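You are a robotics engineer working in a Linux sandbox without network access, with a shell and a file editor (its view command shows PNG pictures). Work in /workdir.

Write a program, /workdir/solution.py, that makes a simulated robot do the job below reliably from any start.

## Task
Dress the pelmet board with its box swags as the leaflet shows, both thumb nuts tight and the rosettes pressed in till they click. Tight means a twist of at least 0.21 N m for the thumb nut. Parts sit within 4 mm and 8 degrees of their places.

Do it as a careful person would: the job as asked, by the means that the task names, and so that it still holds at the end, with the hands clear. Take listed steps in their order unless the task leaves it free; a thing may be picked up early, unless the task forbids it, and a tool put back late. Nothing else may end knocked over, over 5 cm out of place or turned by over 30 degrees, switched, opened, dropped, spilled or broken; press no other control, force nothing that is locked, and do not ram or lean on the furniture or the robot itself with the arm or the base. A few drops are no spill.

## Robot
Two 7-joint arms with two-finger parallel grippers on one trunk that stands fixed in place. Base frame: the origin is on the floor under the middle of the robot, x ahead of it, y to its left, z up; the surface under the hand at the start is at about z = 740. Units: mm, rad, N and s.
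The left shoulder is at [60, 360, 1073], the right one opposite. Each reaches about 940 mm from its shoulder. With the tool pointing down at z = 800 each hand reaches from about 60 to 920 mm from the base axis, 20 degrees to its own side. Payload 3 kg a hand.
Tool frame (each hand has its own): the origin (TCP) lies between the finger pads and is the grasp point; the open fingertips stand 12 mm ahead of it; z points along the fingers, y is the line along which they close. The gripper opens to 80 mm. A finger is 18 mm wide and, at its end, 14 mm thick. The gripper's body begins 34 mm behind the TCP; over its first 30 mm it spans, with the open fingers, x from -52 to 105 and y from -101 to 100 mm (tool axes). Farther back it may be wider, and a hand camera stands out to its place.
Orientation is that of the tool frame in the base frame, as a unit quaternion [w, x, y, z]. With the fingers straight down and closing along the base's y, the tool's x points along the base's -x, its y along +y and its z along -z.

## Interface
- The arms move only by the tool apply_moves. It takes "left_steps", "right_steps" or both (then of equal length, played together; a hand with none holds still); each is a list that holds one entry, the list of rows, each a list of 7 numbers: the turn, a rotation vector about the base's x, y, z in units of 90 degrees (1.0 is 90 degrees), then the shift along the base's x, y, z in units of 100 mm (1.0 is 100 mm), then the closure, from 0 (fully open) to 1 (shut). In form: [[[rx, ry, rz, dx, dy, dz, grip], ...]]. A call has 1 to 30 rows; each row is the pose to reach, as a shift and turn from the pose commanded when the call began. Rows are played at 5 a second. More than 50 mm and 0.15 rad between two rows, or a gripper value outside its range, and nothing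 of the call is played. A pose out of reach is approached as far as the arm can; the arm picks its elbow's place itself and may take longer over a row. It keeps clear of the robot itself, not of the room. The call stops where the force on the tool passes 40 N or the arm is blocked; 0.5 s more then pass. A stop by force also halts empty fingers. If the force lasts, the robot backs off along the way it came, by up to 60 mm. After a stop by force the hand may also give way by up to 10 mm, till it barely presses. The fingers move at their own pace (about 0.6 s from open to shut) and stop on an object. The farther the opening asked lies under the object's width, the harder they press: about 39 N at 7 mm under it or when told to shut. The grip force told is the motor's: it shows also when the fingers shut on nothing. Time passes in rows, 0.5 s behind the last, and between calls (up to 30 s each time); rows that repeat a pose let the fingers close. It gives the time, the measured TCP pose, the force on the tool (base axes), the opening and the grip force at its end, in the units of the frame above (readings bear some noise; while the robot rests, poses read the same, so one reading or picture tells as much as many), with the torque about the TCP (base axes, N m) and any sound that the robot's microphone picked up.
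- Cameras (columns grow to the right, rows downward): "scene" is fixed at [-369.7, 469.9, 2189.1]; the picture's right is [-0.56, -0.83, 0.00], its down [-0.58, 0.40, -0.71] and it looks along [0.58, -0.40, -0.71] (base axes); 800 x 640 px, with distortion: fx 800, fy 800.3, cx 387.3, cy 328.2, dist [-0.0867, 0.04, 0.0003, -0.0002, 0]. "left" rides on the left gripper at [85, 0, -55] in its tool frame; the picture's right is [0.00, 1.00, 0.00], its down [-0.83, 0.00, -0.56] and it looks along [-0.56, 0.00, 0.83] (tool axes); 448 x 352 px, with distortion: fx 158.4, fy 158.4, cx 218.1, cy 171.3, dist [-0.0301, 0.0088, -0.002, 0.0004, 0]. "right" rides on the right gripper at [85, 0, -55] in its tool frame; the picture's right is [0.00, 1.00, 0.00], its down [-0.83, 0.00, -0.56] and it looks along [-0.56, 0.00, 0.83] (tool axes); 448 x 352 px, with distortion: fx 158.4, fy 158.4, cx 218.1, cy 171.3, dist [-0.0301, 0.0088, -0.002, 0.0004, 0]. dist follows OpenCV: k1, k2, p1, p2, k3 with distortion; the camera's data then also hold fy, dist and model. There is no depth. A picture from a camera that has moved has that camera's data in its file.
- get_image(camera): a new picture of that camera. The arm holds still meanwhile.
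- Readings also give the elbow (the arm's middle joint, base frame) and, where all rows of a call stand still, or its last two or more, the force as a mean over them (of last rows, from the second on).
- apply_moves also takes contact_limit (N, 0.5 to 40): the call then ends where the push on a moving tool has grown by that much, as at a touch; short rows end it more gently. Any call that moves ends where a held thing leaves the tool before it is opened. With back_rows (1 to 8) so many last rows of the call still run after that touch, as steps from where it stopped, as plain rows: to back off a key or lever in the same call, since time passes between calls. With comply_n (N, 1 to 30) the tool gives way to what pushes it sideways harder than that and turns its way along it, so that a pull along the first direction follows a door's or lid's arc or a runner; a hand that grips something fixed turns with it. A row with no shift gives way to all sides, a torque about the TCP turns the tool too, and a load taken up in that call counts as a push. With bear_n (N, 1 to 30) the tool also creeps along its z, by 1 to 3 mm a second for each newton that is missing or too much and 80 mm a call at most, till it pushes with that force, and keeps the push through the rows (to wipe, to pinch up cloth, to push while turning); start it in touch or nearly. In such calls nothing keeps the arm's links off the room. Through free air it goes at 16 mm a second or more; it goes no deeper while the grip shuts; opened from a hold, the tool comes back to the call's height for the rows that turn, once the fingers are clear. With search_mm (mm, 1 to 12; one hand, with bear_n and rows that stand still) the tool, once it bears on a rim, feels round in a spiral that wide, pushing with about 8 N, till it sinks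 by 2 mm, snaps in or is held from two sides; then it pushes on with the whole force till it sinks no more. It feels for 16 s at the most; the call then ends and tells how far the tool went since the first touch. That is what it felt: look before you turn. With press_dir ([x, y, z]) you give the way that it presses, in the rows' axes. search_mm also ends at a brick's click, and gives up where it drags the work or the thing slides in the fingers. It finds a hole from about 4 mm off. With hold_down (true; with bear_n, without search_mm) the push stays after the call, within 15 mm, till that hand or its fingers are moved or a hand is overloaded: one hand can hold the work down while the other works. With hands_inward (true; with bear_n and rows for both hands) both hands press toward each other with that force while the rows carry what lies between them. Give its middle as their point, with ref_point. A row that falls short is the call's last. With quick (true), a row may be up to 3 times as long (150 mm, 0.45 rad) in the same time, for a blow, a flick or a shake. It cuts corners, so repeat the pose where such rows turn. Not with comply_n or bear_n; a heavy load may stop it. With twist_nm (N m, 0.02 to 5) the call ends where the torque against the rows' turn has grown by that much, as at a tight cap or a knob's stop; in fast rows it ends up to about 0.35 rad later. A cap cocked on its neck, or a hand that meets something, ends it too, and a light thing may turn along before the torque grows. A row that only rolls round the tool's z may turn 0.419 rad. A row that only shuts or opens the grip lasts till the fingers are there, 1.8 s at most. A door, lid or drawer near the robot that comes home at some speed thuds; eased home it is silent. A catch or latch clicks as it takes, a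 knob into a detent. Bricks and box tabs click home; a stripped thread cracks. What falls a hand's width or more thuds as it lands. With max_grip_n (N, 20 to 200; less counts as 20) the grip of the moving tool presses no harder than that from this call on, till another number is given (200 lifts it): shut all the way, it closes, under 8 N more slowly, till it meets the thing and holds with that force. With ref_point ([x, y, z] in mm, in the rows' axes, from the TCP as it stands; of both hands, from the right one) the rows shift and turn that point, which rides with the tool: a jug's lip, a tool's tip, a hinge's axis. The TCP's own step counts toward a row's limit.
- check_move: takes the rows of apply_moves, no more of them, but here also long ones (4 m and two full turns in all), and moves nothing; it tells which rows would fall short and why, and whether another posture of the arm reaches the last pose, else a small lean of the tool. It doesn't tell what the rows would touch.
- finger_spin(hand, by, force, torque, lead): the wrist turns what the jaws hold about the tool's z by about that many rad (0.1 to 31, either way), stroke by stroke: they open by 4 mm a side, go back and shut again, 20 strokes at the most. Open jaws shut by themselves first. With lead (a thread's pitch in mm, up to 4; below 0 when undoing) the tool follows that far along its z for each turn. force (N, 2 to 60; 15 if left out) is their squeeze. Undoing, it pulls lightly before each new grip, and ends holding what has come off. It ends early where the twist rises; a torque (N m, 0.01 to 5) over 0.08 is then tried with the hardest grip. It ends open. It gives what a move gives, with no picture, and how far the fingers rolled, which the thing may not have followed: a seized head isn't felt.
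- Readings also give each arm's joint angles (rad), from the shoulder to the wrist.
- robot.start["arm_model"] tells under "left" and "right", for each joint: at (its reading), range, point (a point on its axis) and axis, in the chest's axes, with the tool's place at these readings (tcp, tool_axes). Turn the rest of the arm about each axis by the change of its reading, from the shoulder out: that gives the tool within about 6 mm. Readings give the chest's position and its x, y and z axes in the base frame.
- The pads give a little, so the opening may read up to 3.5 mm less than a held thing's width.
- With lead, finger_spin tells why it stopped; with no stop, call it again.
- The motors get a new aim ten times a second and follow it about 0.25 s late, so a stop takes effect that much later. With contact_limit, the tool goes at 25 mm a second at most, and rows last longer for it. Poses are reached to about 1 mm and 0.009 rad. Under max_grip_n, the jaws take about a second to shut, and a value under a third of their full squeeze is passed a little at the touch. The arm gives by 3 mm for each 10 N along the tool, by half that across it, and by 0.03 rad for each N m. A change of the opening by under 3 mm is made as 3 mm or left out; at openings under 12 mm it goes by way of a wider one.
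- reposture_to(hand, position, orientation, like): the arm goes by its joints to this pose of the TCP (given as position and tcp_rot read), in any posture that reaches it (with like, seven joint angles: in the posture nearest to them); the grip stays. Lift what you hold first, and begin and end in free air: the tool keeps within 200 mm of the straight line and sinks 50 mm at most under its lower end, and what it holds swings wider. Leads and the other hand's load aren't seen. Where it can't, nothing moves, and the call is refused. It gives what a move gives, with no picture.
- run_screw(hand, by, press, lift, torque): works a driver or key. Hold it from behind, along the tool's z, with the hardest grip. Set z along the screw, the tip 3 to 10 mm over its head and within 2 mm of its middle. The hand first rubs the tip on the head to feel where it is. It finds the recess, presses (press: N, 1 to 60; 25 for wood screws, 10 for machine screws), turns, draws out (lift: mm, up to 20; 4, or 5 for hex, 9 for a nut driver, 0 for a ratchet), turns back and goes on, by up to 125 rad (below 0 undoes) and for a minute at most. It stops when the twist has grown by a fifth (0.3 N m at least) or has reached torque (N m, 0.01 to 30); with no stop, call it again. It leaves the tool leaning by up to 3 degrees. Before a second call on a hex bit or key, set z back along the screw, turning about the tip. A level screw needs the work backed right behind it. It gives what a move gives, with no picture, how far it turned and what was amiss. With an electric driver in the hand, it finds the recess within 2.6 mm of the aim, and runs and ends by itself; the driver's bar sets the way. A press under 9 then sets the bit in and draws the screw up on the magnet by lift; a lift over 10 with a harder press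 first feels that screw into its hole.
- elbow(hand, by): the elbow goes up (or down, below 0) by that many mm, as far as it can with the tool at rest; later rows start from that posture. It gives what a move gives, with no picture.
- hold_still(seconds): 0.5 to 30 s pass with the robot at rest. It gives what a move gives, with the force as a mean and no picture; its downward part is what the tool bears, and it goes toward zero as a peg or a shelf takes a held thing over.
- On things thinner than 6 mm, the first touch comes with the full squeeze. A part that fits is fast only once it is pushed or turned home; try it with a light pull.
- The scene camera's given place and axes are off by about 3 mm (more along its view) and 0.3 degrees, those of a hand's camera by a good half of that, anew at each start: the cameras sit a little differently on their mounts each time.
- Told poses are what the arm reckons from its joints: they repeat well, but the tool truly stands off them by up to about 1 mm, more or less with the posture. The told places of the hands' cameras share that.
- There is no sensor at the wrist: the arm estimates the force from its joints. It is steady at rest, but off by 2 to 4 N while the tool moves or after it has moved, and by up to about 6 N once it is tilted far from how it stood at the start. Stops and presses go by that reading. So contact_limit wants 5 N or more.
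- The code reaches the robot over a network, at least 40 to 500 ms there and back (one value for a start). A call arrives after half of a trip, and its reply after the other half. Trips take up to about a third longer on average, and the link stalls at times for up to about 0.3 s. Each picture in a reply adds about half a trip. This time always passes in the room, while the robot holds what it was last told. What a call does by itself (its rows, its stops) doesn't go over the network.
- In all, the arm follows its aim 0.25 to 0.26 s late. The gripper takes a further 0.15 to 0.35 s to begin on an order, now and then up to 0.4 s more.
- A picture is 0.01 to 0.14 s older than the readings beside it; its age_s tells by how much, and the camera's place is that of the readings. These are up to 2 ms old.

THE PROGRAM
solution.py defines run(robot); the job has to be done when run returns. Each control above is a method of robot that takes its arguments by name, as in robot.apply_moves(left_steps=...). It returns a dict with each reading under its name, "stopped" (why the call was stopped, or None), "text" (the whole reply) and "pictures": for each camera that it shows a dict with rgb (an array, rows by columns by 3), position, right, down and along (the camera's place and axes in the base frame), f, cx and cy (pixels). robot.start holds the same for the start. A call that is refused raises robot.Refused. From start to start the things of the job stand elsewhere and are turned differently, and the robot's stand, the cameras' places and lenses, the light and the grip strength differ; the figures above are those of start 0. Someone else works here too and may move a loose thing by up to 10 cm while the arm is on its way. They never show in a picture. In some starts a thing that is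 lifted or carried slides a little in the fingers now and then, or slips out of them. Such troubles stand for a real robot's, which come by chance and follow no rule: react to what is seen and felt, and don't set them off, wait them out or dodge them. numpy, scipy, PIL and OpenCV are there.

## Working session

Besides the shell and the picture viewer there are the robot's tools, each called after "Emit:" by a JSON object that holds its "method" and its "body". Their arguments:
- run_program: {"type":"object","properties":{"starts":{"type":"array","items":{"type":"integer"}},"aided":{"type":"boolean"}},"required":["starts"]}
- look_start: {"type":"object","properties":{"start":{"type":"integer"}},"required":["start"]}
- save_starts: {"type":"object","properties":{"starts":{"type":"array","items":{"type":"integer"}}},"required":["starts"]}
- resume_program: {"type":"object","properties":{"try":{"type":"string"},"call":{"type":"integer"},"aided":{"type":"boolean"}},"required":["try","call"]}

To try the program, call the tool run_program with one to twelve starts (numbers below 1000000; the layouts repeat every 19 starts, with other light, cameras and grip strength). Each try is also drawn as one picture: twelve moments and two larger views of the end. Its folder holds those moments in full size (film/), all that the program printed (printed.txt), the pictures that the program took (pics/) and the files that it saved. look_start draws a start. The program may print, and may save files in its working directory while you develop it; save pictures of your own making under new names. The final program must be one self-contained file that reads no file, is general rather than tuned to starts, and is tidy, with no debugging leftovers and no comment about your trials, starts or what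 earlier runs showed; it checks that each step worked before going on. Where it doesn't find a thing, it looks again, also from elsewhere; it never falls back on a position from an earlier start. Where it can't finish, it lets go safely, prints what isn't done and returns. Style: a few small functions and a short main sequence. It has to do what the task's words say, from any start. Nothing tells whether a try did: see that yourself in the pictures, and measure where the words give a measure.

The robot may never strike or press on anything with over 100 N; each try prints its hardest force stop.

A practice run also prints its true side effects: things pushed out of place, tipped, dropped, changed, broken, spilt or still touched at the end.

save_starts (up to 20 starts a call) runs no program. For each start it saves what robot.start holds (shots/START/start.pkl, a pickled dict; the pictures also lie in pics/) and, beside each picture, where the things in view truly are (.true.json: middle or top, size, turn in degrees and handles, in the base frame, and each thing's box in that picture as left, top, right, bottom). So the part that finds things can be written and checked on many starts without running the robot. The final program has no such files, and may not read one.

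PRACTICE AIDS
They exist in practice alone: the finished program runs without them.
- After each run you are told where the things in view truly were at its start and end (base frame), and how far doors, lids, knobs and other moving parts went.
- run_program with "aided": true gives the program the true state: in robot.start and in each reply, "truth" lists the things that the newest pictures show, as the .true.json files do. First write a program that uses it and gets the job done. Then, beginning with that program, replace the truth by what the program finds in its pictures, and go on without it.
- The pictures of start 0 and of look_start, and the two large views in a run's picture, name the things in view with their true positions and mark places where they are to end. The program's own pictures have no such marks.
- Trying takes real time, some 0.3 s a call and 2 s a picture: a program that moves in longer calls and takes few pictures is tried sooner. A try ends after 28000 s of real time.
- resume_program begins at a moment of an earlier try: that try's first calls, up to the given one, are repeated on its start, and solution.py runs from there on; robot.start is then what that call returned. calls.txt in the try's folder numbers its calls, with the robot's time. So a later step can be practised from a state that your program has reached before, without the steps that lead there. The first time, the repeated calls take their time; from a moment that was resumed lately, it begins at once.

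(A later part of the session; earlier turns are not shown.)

```bash
cd /workdir && cat src/p3.py src/p4.py
```

```text
# ---------------------------------------------------------------- arms

DOWN = np.diag([-1.0, 1.0, -1.0, 1.0])    # fingers down, closing along y, the camera nearest the robot
SAFE_Z = LEDGE_Z + 110                    # from here up, hand and load clear everything on the bench
NEAREST, EASY_REACH = 320, 700
GIVE = 0.3                                # mm that the arm yields for each newton


class Trouble(Exception):
    """A step did not work."""


class Lost(Trouble):
    """A part does not lie as it was stored."""


class Arm:
    """One arm with its gripper and camera."""

    def __init__(self, robot, name, sounds):
        self.robot, self.name, self.side, self.sounds = robot, name, 1 if name == 'left' else -1, sounds
        start = robot.start
        self.model, self.chest = start['arm_model'][name], framed(start['chest position'], start['chest axes'])
        self.shoulder, self.tip = carry(self.chest, self.model['point'])[0], framed(self.model['tcp'], self.model['tool_axes'])
        self.closure, self.load, self.wary, self.eye_errors = 0.0, None, False, []
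        self.read(start)
        self.picture = start['pictures'][name]
        self.mount = inv(camera_pose(self.picture)) @ self.tool

    def read(self, reply):
        self.reply, self.opening, self.angles = reply, reply[self.name + '_opening'], reply[self.name + '_joint angles']
        self.tool = pose(*reply[self.name + '_position'])
        self.tool[:3, :3] = Rotation.from_quat(np.roll(reply[self.name + '_tcp_rot'], -1)).as_matrix()
        self.sounds.append(str(reply.get('heard')))

    def call(self, control, **arguments):
        self.read(getattr(self.robot, control)(**arguments))
        return self.reply.get('stopped')

    def stretch(self, goal):
        """How far the wrist has to be from the shoulder for this pose of the tool."""
        wrist = goal[:3, 3] - 207 * goal[:3, 2] - self.shoulder
        along = wrist @ goal[:3, 2]
        return np.hypot(norm(wrist - along * goal[:3, 2]) - 88, along)

    def tool_at(self, angles):
        T = self.chest
        for point, axis, turn in zip(self.model['point'], self.model['axis'], angles - self.model['at']):
            joint = np.eye(4)
            joint[:3, :3] = cv2.Rodrigues(turn * np.array(axis))[0]
            joint[:3, 3] = point - joint[:3, :3] @ point
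            T = T @ joint
        return T @ self.tip

    def posture(self, goal, last=None):
        """Joint angles that reach a pose with ease, close to the last ones if these are given; or None."""
        def miss(angles):
            return np.r_[((self.tool_at(angles) - goal)[:3] * (50, 50, 50, 1)).ravel(), 0.3 * (angles - home)[:6]]

        home, (low, high) = self.model['at'], np.transpose(self.model['range'])
        for seed in [last] if last else [home[:6] + [roll] for roll in (-2.2, 0.6)]:
            if 235 < self.stretch(goal) < EASY_REACH + 10:
                found = least_squares(miss, seed, bounds=(low + 0.2, high - 0.2), max_nfev=40)
                if norm(found.fun[:12]) < 0.5 and abs(found.x[2]) < 1 and not (last and abs(found.x - last).max() > 1.1):
                    return found.x.tolist()

    def reaches(self, *goals):
        """Whether it can go from one of the poses to the next without changing its posture much."""
        angles = None
        return all(angles := self.posture(goal, angles) for goal in goals)

    def view(self):
        """The last picture. The open pads in it show how the camera really sits."""
        if self.opening > 79.5:
            plain, along = View(self.picture), np.array(self.picture['along'])
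            seeds = [pose(*depth * along) @ self.tool @ pose(*self.eye_error()) for depth in (0, -6, 6, -12, 12)]
            pads = max((fit(plain, OPEN_PADS, seed, SHIFTED) for seed in seeds), key=lambda found: found.shares.sum())
            if pads.shares.min() > 0.45:
                self.eye_errors.append((inv(self.tool) @ pads.pose)[:3, 3])
        pads = [carry(self.tool, finger) for finger in fingers(self.opening)]
        return View(self.picture, -self.tool[:3, :3] @ self.eye_error(), pads)

    def eye_error(self):
        return np.median(self.eye_errors, axis=0) if self.eye_errors else np.zeros(3)

    def look(self):
        self.picture = self.robot.get_image(camera=self.name)['pictures'][self.name]
        self.tool = camera_pose(self.picture) @ self.mount
        return self.view()

    def shift(self, shift=(0, 0, 0), turn=(0, 0, 0), rows=1, **options):
        """One straight move from the commanded pose; returns why it was stopped, if it was."""
        whole = np.r_[np.divide(turn, 90), np.divide(shift, 100)]
        path = [(whole * min(row / rows, 1)).tolist() + [self.closure] for row in range(1, rows + 2)]
        return self.call('apply_moves', **{self.name + '_steps': [path]}, **options)

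    def move(self, goal, stride=40, **options):
        """Goes straight to a pose. Once it has run into something, it always feels its way."""
        if self.wary:
            options.setdefault('contact_limit', 20)
        for _ in range(2):
            shift, turn = gap(self.tool, goal)
            rows = int(max(norm(shift) / stride, norm(turn) / 7)) + 1
            legs = rows // 29 + 1
            for _ in range(legs):
                if stopped := self.shift(shift / legs, turn / legs, rows // legs + (legs > 1), **options):
                    self.wary |= 'passed its limit' in stopped
                    raise Trouble(stopped.split(';')[0])
            if distance(self.tool, goal) < 6:
                return
        raise Trouble(f'the {self.name} hand cannot reach')

    def swing(self, goal):
        """Goes by the joints, a stretch at a time, through free air to a pose that may be turned any way."""
        start, end = self.angles, self.posture(goal)
        if not end:
            return self.move(goal)
        lowest = min(self.tool[2, 3], goal[2, 3])
        path = np.linspace(start, end, int(abs(np.subtract(end, start)).max()) + 2)[1:]
        for angles, T in zip(path, [*map(self.tool_at, path[:-1]), goal]):
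            T = raised(T, max(lowest - T[2, 3], 0))
            turn = np.roll(Rotation.from_matrix(T[:3, :3]).as_quat(), 1)
            try:
                stopped = self.call('reposture_to', hand=self.name, position=T[:3, 3].tolist(),
                                    orientation=turn.tolist(), like=angles.tolist())
            except self.robot.Refused:
                stopped = self.move(T)
            if stopped:
                raise Trouble(stopped.split(';')[0])

    def creep(self, goal):
        """A slow move close to things, which ends at a touch."""
        self.move(goal, stride=5, contact_limit=10)

    def settle(self, goal, lever=30):
        """Takes out the last half millimetre, also for points a lever's length from the fingers."""
        for _ in range(10):
            shift, turn = gap(self.tool, goal)
            if norm(shift[:2]) + lever * abs(np.radians(turn[2])) < 0.45:
                return
            self.shift(shift / 2, turn / 2)

    def sink(self, depth, force=7):
        """Goes down till it touches."""
        return self.shift((0, 0, -depth), rows=min(round(depth), 29), contact_limit=force)

    def bear(self, force, **options):
        """Presses straight down, then eases off."""
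        if not self.shift(rows=8, bear_n=force, press_dir=[0, 0, -1], **options):
            self.shift((0, 0, force * GIVE))

    def travel(self, goal):
        """Goes up, across and down. A half turn goes the way that keeps the camera on the arm's own side."""
        self.rise()
        over = self.above(goal)
        if self.tool[2, 2] > -0.8 or abs(self.angles[2]) > 1.3:
            self.swing(raised(over, 60))
        elif norm(gap(self.tool, over)[1]) > 135:
            self.move(self.tool @ pose(yaw=self.side * (90 if self.camera_is_near() else -90)))
        self.move(over)
        if distance(over, goal) > 0:
            self.move(goal, stride=30, contact_limit=20)

    def above(self, T):
        """The pose at a safe height over this one, and far enough from the shoulder for the elbow to fold."""
        out = T[:2, 3] - self.shoulder[:2]
        return pose(*out * max(NEAREST / norm(out) - 1, 0), max(SAFE_Z - T[2, 3], 0)) @ T

    def camera_is_near(self):
        return self.tool[:2, 0] @ (self.tool[:2, 3] - self.shoulder[:2]) < 0

    def rise(self):
        if self.tool[2, 3] < SAFE_Z - 5:
            self.move(self.above(self.tool))

    def park(self):
        goal = pose(*self.shoulder + (340, 200 * self.side, 110)) @ DOWN
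        if distance(self.tool, goal) > 10:
            self.travel(goal)

    def open(self, opening=80):
        closure = max(1 - opening / 80, 0.0)
        if closure != self.closure:
            self.closure = closure
            self.shift()


# ---------------------------------------------------------------- the bench

TRIES = 4
TABLE_LOOKOUTS = (-130, 0), (-130, 110), (-130, -110), (-60, 0)

Grip = namedtuple('Grip', 'arm tool width loose', defaults=[False])    # tool: its pose in the frame of the part


def rack_lookouts(*sides):
    return [(x, side * y) for x, y in ((-60, 400), (-130, 330), (-40, 520)) for side in sides]


class Bench:
    """Both arms, what is known of the things on the bench, and the search for stored parts."""

    def __init__(self, robot):
        self.sounds = []
        self.arms = [Arm(robot, name, self.sounds) for name in ('right', 'left')]
        self.board, self.racks, self.placed = None, [], []

    def local(self, T):
        return (inv(self.board) @ T)[:3, 3]

    def count(self, kind):
        return sum(other is kind for other, _ in self.placed)

    def clicked(self):
        return any('snap' in sound for sound in self.sounds)

    def other(self, arm):
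        return self.arms[arm is self.arms[0]]

    def obstacles(self, parts=()):
        """The solids of the bench, of the parts in place and of further parts, each a kind and a pose."""
        return [carry(self.board, solid) for solid in FIXTURES] + self.racks + bodies([*self.placed, *parts])

    def for_both(self, tool, width=0):
        return [Grip(arm, tool, width) for arm in self.arms]

    def choose(self, grips, *places):
        """The first of the nearer arm's grips that reaches all places easily. The other arm makes way."""
        def effort(grip):
            return (max(EASY_REACH, *(grip.arm.stretch(T @ grip.tool) for T in places)),
                    max(norm(T[:3, 3] - grip.arm.shoulder) for T in places))

        grip = min(grips, key=effort)
        self.other(grip.arm).park()
        return grip

    def look_from(self, place):
        arm = self.choose(self.for_both(DOWN), place).arm
        arm.open()
        arm.travel(place @ DOWN)
        return arm.look()

    def first_views(self):
        yield from [arm.view() for arm in self.arms]
        for yaw in (0, -45, 45, -90, 90):
            yield self.look_from(pose(yaw=yaw) @ pose(520, 0, SAFE_Z + 140))

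    def find_board(self):
        """Finds the long red strip from afar, then the row of pegs behind it."""
        level = pose(z=LEDGE_Z + STRIP.rest)
        for view in self.first_views():
            strip = search(view, STRIP.shape[:1], level, (-200, 900), (-900, 900), np.arange(-90, 90, 3), cell=5)[0]
            if strip.shares[0] < 0.7:
                continue
            near = at_height(strip.pose, LEDGE_Z)
            if near[:2, 0] @ near[:2, 3] < 0:
                near = near @ pose(-26, yaw=180)
            for x in (30, -30):
                view = self.look_from(near @ pose(x, 0, 130))
                pegs = search(view, peg_shape(PEG_YS), near, (-40, 260), (-160, 160), np.arange(-30, 31))[0]
                if pegs.shares.mean() > 0.7:
                    self.board = pegs.pose
                    return
        raise Trouble('the board is not to be seen')

    def look_out(self, x, y):
        return self.look_from(self.board @ pose(x, y, 150 if abs(y) > 250 else 110))

    def spot(self, kind, view, y):
        """Poses of the stored parts of a kind that a view from that far along the board shows."""
        area = ((-260, -25), (y - 300, y + 300)) if abs(y) < 250 else ((-300, 150), np.sign(y) * np.r_[250, 700])
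        fits = search(view, kind.shape, raised(self.board, kind.rest), *area, kind.yaws)
        found = [part.pose for part in fits if is_a(kind, view, part)][:1 if kind is STRIP else 2]
        self.racks += [carry(part, solid) for part in found for solid in kind.rack]
        return found

    def find(self, kind, lookouts, count=1):
        """Poses of the stored parts of a kind; looks from one place after another till it sees enough."""
        found = []
        for x, y in lookouts:
            found = max(self.spot(kind, self.look_out(x, y), y), found, key=len)
            if len(found) >= count:
                break
        if not found:
            raise Lost(f'no {kind.name} is to be seen')
        return found[:count]


def bodies(parts):
    return [carry(T, solid) for kind, T in parts for solid in kind.body]


def is_a(kind, view, part):
    """Whether a fit is good. From above, a tail looks much like the bell, and wood much like brass."""
    outline, (rim, *marks) = kind.shape[0], part.shares
    if kind is BELL and fit(view, TAILS[1].shape, part.pose, LYING).shares[0] > rim:
        return False
    if outline.colour == 'gold' and view.tint(carry(part.pose, [0.7 * outline.points]), 'gilt').mean() < 0.5:
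        return False
    if kind is STRIP or kind is STANDING_NUT:
        return rim > 0.5
    return rim > 0.45 and rim + (np.mean(marks) - 0.1 if kind is ROSETTE else min(marks)) > 1.15


def home_in(arm, kind, part, stand):
    """Looks at a part from close by (stand: the tool's pose in its frame) till it is seen to lie still."""
    arm.travel(part @ stand)
    for _ in range(TRIES):
        view = arm.look()
        close = fit(view, kind.shape, part, LYING)
        if not is_a(kind, view, close):
            break
        if distance(close.pose, part) < 4:
            return close.pose
        part = close.pose
        arm.creep(part @ stand)
    raise Lost(f'the {kind.name} is not where it was')


def check_placed(arm, kind, seat):
    """Rises from a part that it has let go, and sees whether that sits in its place."""
    arm.move(raised(arm.tool, 45), stride=15)
    placed = fit(arm.look(), kind.shape, seat, SEATED)
    if placed.shares[:3].mean() < 0.45 or distance(placed.pose, seat) > 3:
        raise Trouble(f'the {kind.name} does not sit in its place')


# ---------------------------------------------------------------- a part in the hand

SLIDES = [pose()] + [slide for side in SIDES for slide in (
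    pose(pitch=6 * side), pose(5 * side), pose(z=5 * side), pose(pitch=12 * side), pose(yaw=6 * side))]


class Load:
    """Grips a part from close by. It then knows how that lies in the fingers, and the way it has come."""

    def __init__(self, kind, part, grip, touch=False):
        self.kind, self.origin, self.route, self.grip = kind, part, [], grip
        self.arm, self.held = grip.arm, inv(grip.tool)
        self.arm.open(grip.width + PLAY)
        self.arm.creep(raised(self.goal(part), 6 * touch))
        if touch:
            self.arm.sink(12, force=5)
        self.held[::2, 3] = (inv(self.arm.tool) @ part)[::2, 3]
        self.arm.open(0)
        self.arm.load = self
        if not self.in_fingers():
            self.release(PLAY)
            self.arm.move(self.arm.tool @ pose(z=-WAY_IN), stride=15)
            raise Lost(f'the fingers missed the {kind.name}')

    def in_fingers(self):
        width = self.grip.width
        least = 1 if self.grip.loose else max(width / 3 if self.kind is ROSETTE else width - 8, 4)
        return least < self.arm.opening < width + 8

    def squeezed(self):
        """The part as it is in the fingers: the soft rosette gives."""
        squash = min(self.arm.opening / self.grip.width, 1) if self.kind is ROSETTE else 1
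        change = inv(self.held) @ np.diag([1, squash, 1, 1]) @ self.held
        return self.kind._replace(shape=moved(change, self.kind.shape), body=[carry(change, solid) for solid in self.kind.body])

    def goal(self, place):
        """The tool's pose that brings the part to a place."""
        return place @ inv(self.held)

    def carry(self, *places, **options):
        """Takes the part along a route, the first leg slowly."""
        for place in places:
            self.arm.move(self.goal(place), stride=35 if self.route else 5, **options)
            self.route.append(place)

    def swing(self, place):
        """Turns the part over in free air, from where there is no straight way back."""
        self.arm.swing(self.goal(place))
        self.origin, self.route = None, [place]

    def release(self, play=9):
        self.arm.load = None
        self.arm.open(max(self.grip.width, self.arm.opening) + play)

    def set_down(self, place):
        self.arm.move(raised(self.goal(place), 16), stride=10, contact_limit=10)
        self.let_go()

    def let_go(self):
        self.arm.sink(29)
        self.release()
        self.arm.move(self.arm.tool @ pose(z=-30), stride=15)

    def put_back(self, board):
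        """Takes the part back the way it came, or else lays it where the table is bare."""
        if not self.in_fingers():
            return self.release()
        for place in reversed(self.route):
            self.arm.move(self.goal(place), stride=25)
        if self.origin is not None:
            return self.set_down(self.origin)
        beside_racks = pose(-100, 510 * self.arm.side, 280, yaw=65 * self.arm.side) @ pose(pitch=-35)
        over = board @ (pose(-130, 0, 280) if self.kind.shape[0].colour != 'red' else beside_racks) @ DOWN
        self.arm.swing(over)
        with suppress(Trouble):
            self.arm.creep(raised(over, TABLE_Z - 250))
        self.release()

    def measure(self, view):
        """Sees how the part lies in the fingers now. A hint of a slide is trusted less than the grip."""
        tool, shape, fits = self.arm.tool, moved(self.held, self.squeezed().shape), []
        for slide in SLIDES if self.in_fingers() else ():
            fits.append(fit(view, shape, tool @ slide, HELD))
            best = max(fits, key=lambda found: found.shares.sum())
            rim, *marks = best.shares
            if rim > 0.4 and rim + max(marks) > 1.3 or rim + sum(marks) > (1.35 if self.kind is ROSETTE else 1.75):
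                slide = norm(carry(best.pose, shape[0].points) - carry(tool, shape[0].points), axis=1).max()
                if slide < 2.5 and self.kind is not STRIP:
                    best = fit(view, shape, tool, FIRM)
                self.held = inv(tool) @ best.pose @ self.held
                return
        raise Trouble(f'the {self.kind.name} is no longer as it was gripped')

    def height_over(self, seat, span):
        """Of the higher one of two points a span to either side of the origin."""
        return carry(inv(seat) @ self.arm.tool @ self.held, box([0], (-span, span)))[:, 2].max()

    def put_on(self, locate, engage, span=0):
        """Measures part and seat from the route's end and lowers the part, which engages that far over its seat."""
        arm = self.arm
        for _ in range(TRIES):
            view = arm.look()
            self.measure(view)
            seat = locate(view)
            arm.move(raised(self.goal(seat), engage + 8), stride=10, contact_limit=10)
            arm.move(raised(self.goal(seat), engage + 3), stride=3)
            arm.settle(raised(self.goal(seat), engage + 3), 4 + 1.5 * span)
            if self.lower(seat, engage, span):
                return seat
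            arm.move(raised(self.goal(seat), engage + 12), stride=5)
            arm.move(self.goal(self.route[-1]), stride=15)
        raise Trouble(f'the {self.kind.name} does not go on')

    def lower(self, seat, engage, span):
        """Lowers the part, feeling round for the way where it rests on a rim. Returns whether it went on."""
        level = engage - 7 if self.kind is STRIP else -3
        self.arm.sink(self.height_over(seat, 0) - level, force=11)
        if self.kind is not STRIP and self.height_over(seat, 0) > 3.5:
            self.arm.bear(8, search_mm=3)
        if span:
            self.measure(self.arm.look())
        return self.height_over(seat, span) < max(level, 0) + 3.5
```

```bash
cd /workdir && cat src/p5.py; echo ------; cat src/p6.py | head -180
```

```text
# ---------------------------------------------------------------- fallen parts

SWING_Z = SAFE_Z + 150    # parts are turned over at this height
PAD_PLANE = twist((0, 0, 0, 90, 0, 0))
OPEN_X = -140             # midway between the drapes and the table's edge
WAYS_OUT = (0, 0, 10), (-25, 0, 10), (-50, 0, 0), (-50, 0, 25), (-90, 0, 15), (-45, 45, 10), (-45, -45, 10), (-130, 0, 15)


def sight(view, kind, parts):
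    """A view with its clues to a part, given the other parts that are known."""
    return view, clues(view, kind, bodies(parts))


def close_stands(bench, spot, obstacles):
    """Places for a look at a spot from the front and from either side, as low as the hand can safely go."""
    for aside in (0, -120, 120):
        way_down = bench.board @ [pose(min(spot[0], -120), spot[1] + aside, z) for z in range(130, -130, -20)]
        free = (clearance(hand(80), way_down @ DOWN, obstacles) > 14) & (way_down[:, 2, 3] > bench.board[2, 3] + spot[2] + 50)
        yield way_down[max(np.cumprod(free).sum() - 2, 0)]


def find_fallen(bench, kind, side):
    """Looks along the whole bench for a part that may lie any way. Returns its pose, the sights and all other parts."""
    views, parts = [], list(bench.placed)
    taken = [kind.name] + [other.name for other, _ in parts]
    for y in (400, 110, -110, -400):
        views.append(bench.look_out(-130 if abs(y) < 250 else -100, y))
        stored = (STRIP, NUT) if abs(y) < 250 else (SWAG, BELL, TAILS[np.sign(y)], ROSETTE)
        parts += [(other, T) for other in stored if other.name not in taken or side * y < -250 or other is ROSETTE
                  for T in bench.spot(other, views[-1], y)]
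    sights = [sight(view, kind, parts) for view in views]
    spots = carry(bench.board, box(range(-240, 120, 10), range(-620, 620, 10), np.arange(TABLE_Z, 50, 10)))
    part, _ = match(sights, kind, guesses(sights, kind, spots), bench.obstacles(parts))
    for stand in close_stands(bench, bench.local(part @ pose(*middle(kind))), bench.obstacles([*parts, (kind, part)])):
        with suppress(Trouble):
            sights.append(sight(bench.look_from(stand), kind, parts))
    part, quality = match(sights, kind, np.r_[turns(kind, part), guesses(sights, kind, spots)], bench.obstacles(parts))
    if quality < 0.3:
        raise Trouble(f'the {kind.name} is not to be found on the bench')
    return part, sights, parts


def way_in(part, route, grip):
    """Where the tool goes, from high up to just before the grip."""
    return [route[2] @ grip.tool] + [T @ grip.tool @ pose(z=-WAY_IN) for T in (route[1], part)]


def way_out(bench, kind, part, grip, obstacles, margin, outs=WAYS_OUT):
    """A route that draws a part out of its corner and lifts it clear of everything; or None."""
    tool = part @ grip.tool
    for back, out in product((20, 8), outs @ bench.board[:3, :3].T):
        first = pose(*-back * tool[:3, 2]) @ part
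        route = [first, pose(*out) @ first, pose(*out[:2], SWING_Z - tool[2, 3]) @ first]
        way = np.array([pose(*out * share) @ first for share in (0, 0.3, 0.6)] + [raised(route[1], z) for z in range(0, 250, 20)])
        room = clearance(kind.body, way, obstacles)
        if room.min() > -5 and room[4:].min() > 10 and clearance(hand(grip.width), way @ grip.tool, obstacles).min() > margin:
            return route if grip.arm.reaches(*way_in(part, route, grip), tool) else None


def meeting(*grips):
    """A pose of the part at which both arms reach their grips, coming down from either side; or None."""
    right, left = [grip.tool for grip in sorted(grips, key=lambda grip: grip.arm.side)]
    half = np.arccos(np.clip(left[:3, 2] @ right[:3, 2], -1, 1)) / 2
    ways = [(0, -side * np.sin(half), -np.cos(half)) for side in SIDES] + [(0, 0, 0.01)]
    for pitch in (-20, -45, 5) if half > 0.4 else ():
        turn = Rotation.align_vectors(ways, [left[:3, 2], right[:3, 2], right[:3, 0] + 0.9 * left[:3, 0]])[0]
        place = pose(610, 0, SWING_Z, pitch=pitch) @ framed((0, 0, 0), turn.as_matrix().T) @ pose(*-(left + right)[:3, 3] / 2)
        if all(grip.arm.reaches(place @ grip.tool @ pose(z=-130), place @ grip.tool) for grip in grips):
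            return place


def plan(bench, kind, part, goals, obstacles):
    """Grips that lead to one of the goal grips, by turns of either arm, and the way out for the first of them."""
    def room(beside):
        return clearance(hand(widths), tools, [carry(beside.tool, solid) for solid in hand(beside.width)])

    def best(arm, merits, count):
        return [Grip(arm, tools[i], widths[i]) for i in np.argsort(-merits)[:count] if merits[i] > 0]

    def chains(margin):
        yield from ([goal] for goal in goals if clearance(hand(goal.width), (part @ goal.tool)[None], obstacles) > margin)
        picks = (free > margin) * (upright > 0.3) * (free.clip(None, 10) + 10 * upright + 6 * firm)
        for goal in goals:
            yield from ([pick, goal] for pick in best(bench.other(goal.arm), picks * (room(goal) > 6), 12))
        for goal in goals:
            for pick in best(goal.arm, picks, 12):
                between = (np.minimum(room(goal), room(pick)) - 6) * firm * (widths + 20)
                yield from ([pick, grip, goal] for grip in best(bench.other(goal.arm), between, 6))

    tools, widths, firm = square_grips(kind)
    free, upright = clearance(hand(widths), part @ tools, obstacles), -(part @ tools)[:, 2, 2]
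    for margin in (4, 1):
        for chain in chains(margin):
            if chain[0].arm.reaches(part @ chain[0].tool) and all(meeting(*pair) is not None for pair in zip(chain, chain[1:])):
                if route := way_out(bench, kind, part, chain[0], obstacles, margin):
                    return chain, route
    into_the_open = box([OPEN_X - bench.local(part @ pose(*middle(kind)))[0]], (0, -50, 50), (5, 25))
    nearer_first = sorted(bench.arms, key=lambda arm: norm(part[:3, 3] - arm.shoulder))
    for (tool, width), arm in product(loose_grips(kind, part, obstacles), nearer_first):
        if route := way_out(bench, kind, part, Grip(arm, tool, width, True), obstacles, 1, into_the_open):
            return [Grip(arm, tool, width, True)], route
    raise Trouble(f'the {kind.name} lies out of reach')


def hand_over(load, grip, parts):
    """Passes a part to the other hand."""
    place, giver = meeting(load.grip, grip), load.arm
    load.swing(place)
    grip.arm.open()
    grip.arm.swing(place @ grip.tool @ pose(z=-130))
    try:
        views = [giver.look(), grip.arm.look()]
        grip.arm.move(place @ grip.tool @ pose(z=-WAY_IN), stride=15)
        views.append(grip.arm.look())
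        for view in views[1:]:
            view.in_front += views[0].in_front
        place = recheck(load.squeezed(), place, [sight(view, load.kind, parts) for view in views], giver.tool @ PAD_PLANE)
        close = fit(views[-1], load.squeezed().shape, place, SHAKY)
        if grip.tool[2, 2] < -0.8 and is_a(load.kind, views[-1], close):
            place = close.pose
        taken = Load(load.kind, place, grip)
        taken.origin = None
        load.release()
    finally:
        idle = grip.arm if giver.load else giver
        idle.open()
        idle.move(idle.tool @ pose(z=-130), stride=15)
        idle.park()
    return taken


def retrieve(bench, kind, goals, place):
    """Takes up a fallen part, passes it from hand to hand till one of the goal grips has it, and brings it to a place."""
    part, sights, parts = find_fallen(bench, kind, np.sign(round(bench.local(place)[1])))
    over = at_height(place @ pose(-90), SWING_Z)
    goals = [goal for goal in goals if goal.arm.reaches(over @ goal.tool, place @ goal.tool)] or [bench.choose(goals, place)]
    (pick, *further), route = plan(bench, kind, part, goals, bench.obstacles(parts))
    arm = pick.arm
    bench.other(arm).park()
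    arm.open()
    arm.rise()
    way = way_in(part, route, pick)
    arm.swing(way[0])
    try:
        for goal in way[1:]:
            arm.move(goal, stride=15, contact_limit=15)
        sights = sights[-2:] + [sight(arm.look(), kind, parts)]
        load = Load(kind, recheck(kind, part, sights, pose(*carry(part, middle(kind))[0])), pick)
    except Trouble:
        for goal in reversed(way):
            arm.move(goal, stride=15)
        raise
    load.carry(*route[:2 if pick.loose else 3], contact_limit=20)
    if pick.loose:
        load.let_go()
        raise Trouble(f'the {kind.name} had to be drawn out of a corner')
    for grip in further:
        load = hand_over(load, grip, parts)
    load.swing(over)
    load.carry(place)
    return load
------


# ---------------------------------------------------------------- the steps

FRONT_X = -125        # the strip is gripped with its holes this far before the pegs
NUT_ROW_X = -195      # nuts that lie in its way wait this far before the pegs
THREAD_LEAD, THREAD_RUN = 1.25, 7.3
NUT_GRIP, NUT_WIDTH = pose(z=2.3) @ DOWN, 29
TIGHT = 0.4           # N m


def plate_grips(bench, kind):
    """Across the plate's depth, beside the stud that stands behind a swag; or leaning, for a long reach."""
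    plate = kind.shape[0].points
    centre, (depth, length, _) = plate[:, 0].mean(), np.ptp(plate, axis=0)
    aside = 24 if kind is SWAG else 0
    grips = [Grip(arm, pose(centre, aside * arm.side, 5, yaw=-90 * arm.side) @ DOWN, depth) for arm in bench.arms]
    if kind is BELL:
        grips += bench.for_both(pose(centre + 4, 0, 6, yaw=180, pitch=-25) @ DOWN, length)
    return grips


def unrack(bench, kind, lookouts, seat):
    """Takes a swag, tail or bell off its rack and along the front of the board, no higher than it has to go."""
    part, = bench.find(kind, lookouts)
    grip = bench.choose(plate_grips(bench, kind), part, seat)
    part = home_in(grip.arm, kind, part, raised(grip.tool, 45))
    load, side = Load(kind, part, grip), np.sign(bench.local(part)[1])
    if kind is SWAG:
        route = [part @ pose(-6, 0, 25), part @ pose(-6, -190 * side, 25)]
    elif kind is BELL:
        route = [part @ pose(-80, 0, 25), seat @ pose(-70, 0, 10)]
    else:
        route = [part @ pose(-42, 0, 25), part @ pose(-80, -20 * side, 25, yaw=-25 * side), seat @ pose(-70, 0, 10, yaw=-25 * side)]
    load.carry(raised(part, 22), *route)
    return load


def hang(bench, kind, y, lookouts):
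    """Hangs a swag, tail or bell on the two pegs around y."""
    def locate(view):
        pegs = fit(view, peg_shape([peg for peg in PEG_YS if abs(peg - y) < 40]), bench.board, FIXED)
        return (pegs.pose if pegs.shares.max() > 0.6 else bench.board) @ pose(0, y, PLATE_SEAT)

    seat = bench.board @ pose(0, y, PLATE_SEAT)
    before = seat @ pose(-42, 0, 26)
    try:
        load = unrack(bench, kind, lookouts, seat)
        load.carry(before)
    except Lost:
        load = retrieve(bench, kind, plate_grips(bench, kind), before)
    seat = load.put_on(locate, engage=11, span=18)
    load.release()
    check_placed(load.arm, kind, seat)
    bench.placed.append((kind, seat))


def grip_nut(bench, nut, place, near):
    """Grips a nut with the hand turned clear of everything; in a corner leaning, beside a batten by the upper rim."""
    def room(nuts, tool, shallow):
        way_down = [clearance(hand(80), raised(nuts @ tool @ pose(z=-WAY_IN), z), obstacles) for z in range(0, 240, 40)]
        return np.min([clearance(hand(NUT_WIDTH), nuts @ tool, obstacles) + 2 * shallow, *way_down], axis=0)

    arm, obstacles = bench.choose(bench.for_both(NUT_GRIP), nut, place).arm, bench.obstacles(near)[1:]
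    for shallow, lean in product((False, True), (0, 12, 24)):
        tool = pose(z=6 * shallow + lean / 15 - 4.7, pitch=-lean) @ pose(z=7) @ DOWN
        nuts = bench.board @ pose(*bench.local(nut)) @ [pose(yaw=yaw) for yaw in sorted(range(-90, 91, 10), key=abs)]
        free = room(nuts, tool, shallow).clip(0, 8)
        if free.max() > 3:
            try:
                kind, nut = NUT, home_in(arm, NUT, nuts[free.argmax()], tool @ pose(z=-WAY_IN))
            except Lost:
                kind, nut = UPTURNED_NUT, home_in(arm, UPTURNED_NUT, nuts[free.argmax()], tool @ pose(z=-WAY_IN))
            if room(nut[None], tool, shallow) > 1.5:
                return Load(kind, nut, Grip(arm, tool, NUT_WIDTH), touch=shallow)
    raise Trouble('the thumb nut lies out of reach')


def clear_nuts(bench, strip):
    """Moves the nuts out of the way of the strip, and of the hand that draws and grips it."""
    strip_y = bench.local(strip)[1]
    for _ in range(TRIES):
        nuts = bench.find(NUT, TABLE_LOOKOUTS, 2)
        blocking = [nut for nut in nuts if bench.local(nut)[0] < bench.local(strip)[0]
                    and (bench.local(nut)[0] > NUT_ROW_X + 12 or abs(bench.local(nut)[1] - strip_y) < 100)]
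        if not blocking:
            return
        nut, y = blocking[0], bench.local(blocking[0])[1]
        near = [(STRIP, strip)] + [(NUT, other) for other in nuts if other is not nut]
        if abs(y) > 150 and not bench.placed:
            near += [(SWAG, swag) for swag in bench.find(SWAG, rack_lookouts(np.sign(y)))]
        places = [bench.board @ pose(NUT_ROW_X, strip_y + 125 * side, NUT.rest) for side in SIDES]
        place = min(places, key=lambda T: distance(T, nut) + 1000 * any(distance(T, other) < 60 for _, other in near))
        load = grip_nut(bench, nut, place, near)
        load.carry(raised(load.origin, 22), raised(place, 22))
        load.set_down(place)
    raise Trouble('the nuts stay in the way of the strip')


def draw_forward(bench, strip):
    """Hooks the open fingers behind the strip and draws it along its battens."""
    arm, hook, *_ = bench.choose(bench.for_both(pose(13, 0, 9.4, pitch=-35) @ DOWN), strip)
    if bench.placed and clearance(hand(80), (strip @ pose(9, 0, 12) @ hook)[None], bodies(bench.placed)) < 2:
        raise Lost('the strip lies under the drapes')
    arm.open()
    strip = home_in(arm, STRIP, strip, pose(-50, 0, 65) @ DOWN)
    arm.move(strip @ pose(-25, 0, 20) @ hook, stride=20)
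    arm.creep(strip @ pose(3, 0, 12) @ hook)
    arm.creep(strip @ pose(9) @ hook)
    end = bench.board @ pose(FRONT_X, bench.local(strip)[1], STRIP.rest)
    try:
        arm.move(end @ pose(5) @ hook, stride=4, contact_limit=20)
    finally:
        arm.move(arm.tool @ inv(hook) @ pose(3, 0, 20) @ hook, stride=10)
        arm.move(end @ pose(5, 0, 50) @ DOWN)


def free_strip(bench):
    """Brings the strip so far from the board that the hand can grip it under the hung parts."""
    for _ in range(TRIES):
        strip, = bench.find(STRIP, TABLE_LOOKOUTS)
        clear_nuts(bench, strip)
        if bench.local(strip)[0] < FRONT_X + 3 and abs(heading(inv(bench.board) @ strip)) < 2.5:
            return strip
        draw_forward(bench, strip)
    raise Trouble('the strip does not come forward')


def strip_grip(bench):
    """Across the strip, off its middle so that the hand passes beside the bell."""
    grips = [Grip(arm, pose(-13, 60 * arm.side, 3.4, yaw=-90 * arm.side) @ DOWN, 52) for arm in bench.arms]
    return bench.choose(grips, bench.board @ pose(STUD_X, 0, STRIP_SEAT))


def survey(bench):
    """Finds the board, and measures it as the hand that will lay the strip on its studs sees it."""
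    bench.find_board()
    arm, tool, *_ = strip_grip(bench)
    arm.travel(bench.board @ pose(-10, 0, 70) @ tool)
    pegs = fit(arm.look(), peg_shape(PEG_YS), bench.board, FIXED[:5] + (0.5,))
    if np.sum(pegs.shares > 0.7) < 4:
        raise Trouble('the pegs are not to be seen')
    bench.board = pegs.pose


def lay_strip(bench):
    """Threads the strip onto both studs, aiming a little to either side after a miss, and lets it down."""
    seat = bench.board @ pose(STUD_X, 0, STRIP_SEAT)
    aims, before = (seat @ pose(y=y) for y in (0, -1, 1, 0)), seat @ pose(-20, 0, 42)
    try:
        strip, grip = free_strip(bench), strip_grip(bench)
        strip = home_in(grip.arm, STRIP, strip, pose(-12, 0, 40) @ grip.tool)
        load = Load(STRIP, strip, grip)
        load.carry(raised(strip, 22), strip @ pose(-8, 0, 35), seat @ pose(-160, 0, 42), before)
    except Lost:
        load = retrieve(bench, STRIP, [strip_grip(bench)], before)
    load.put_on(lambda view: next(aims), engage=26, span=STUD_Y)
    load.arm.sink(load.height_over(seat, 0) + 1, force=11)
    load.release()
    check_placed(load.arm, STRIP, seat)
    bench.placed.append((STRIP, seat))


def see_strip(bench, view):
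    """The pose of the strip on its studs."""
    strip = fit(view, strip_shape(stud=13.5), bench.board @ pose(STUD_X, 0, STRIP_SEAT), FIXED[:5] + (0.3,))
    if strip.shares[0] < 0.4:
        raise Trouble('the strip is not to be seen on the board')
    return strip.pose


def topple_nut(bench):
    """Pushes a nut that stands on its rim over onto its hub."""
    nut, = bench.find(STANDING_NUT, TABLE_LOOKOUTS)
    start, end = stroke = np.array([bench.board @ pose(*bench.local(nut @ pose(x, 0, 17))) @ DOWN for x in (-28, 8)])
    if clearance(hand(0), stroke, bench.obstacles()).min() < 0:
        raise Trouble('the thumb nut stands out of reach')
    arm = bench.choose(bench.for_both(DOWN), nut).arm
    arm.travel(raised(start, 30))
    arm.open(0)
```

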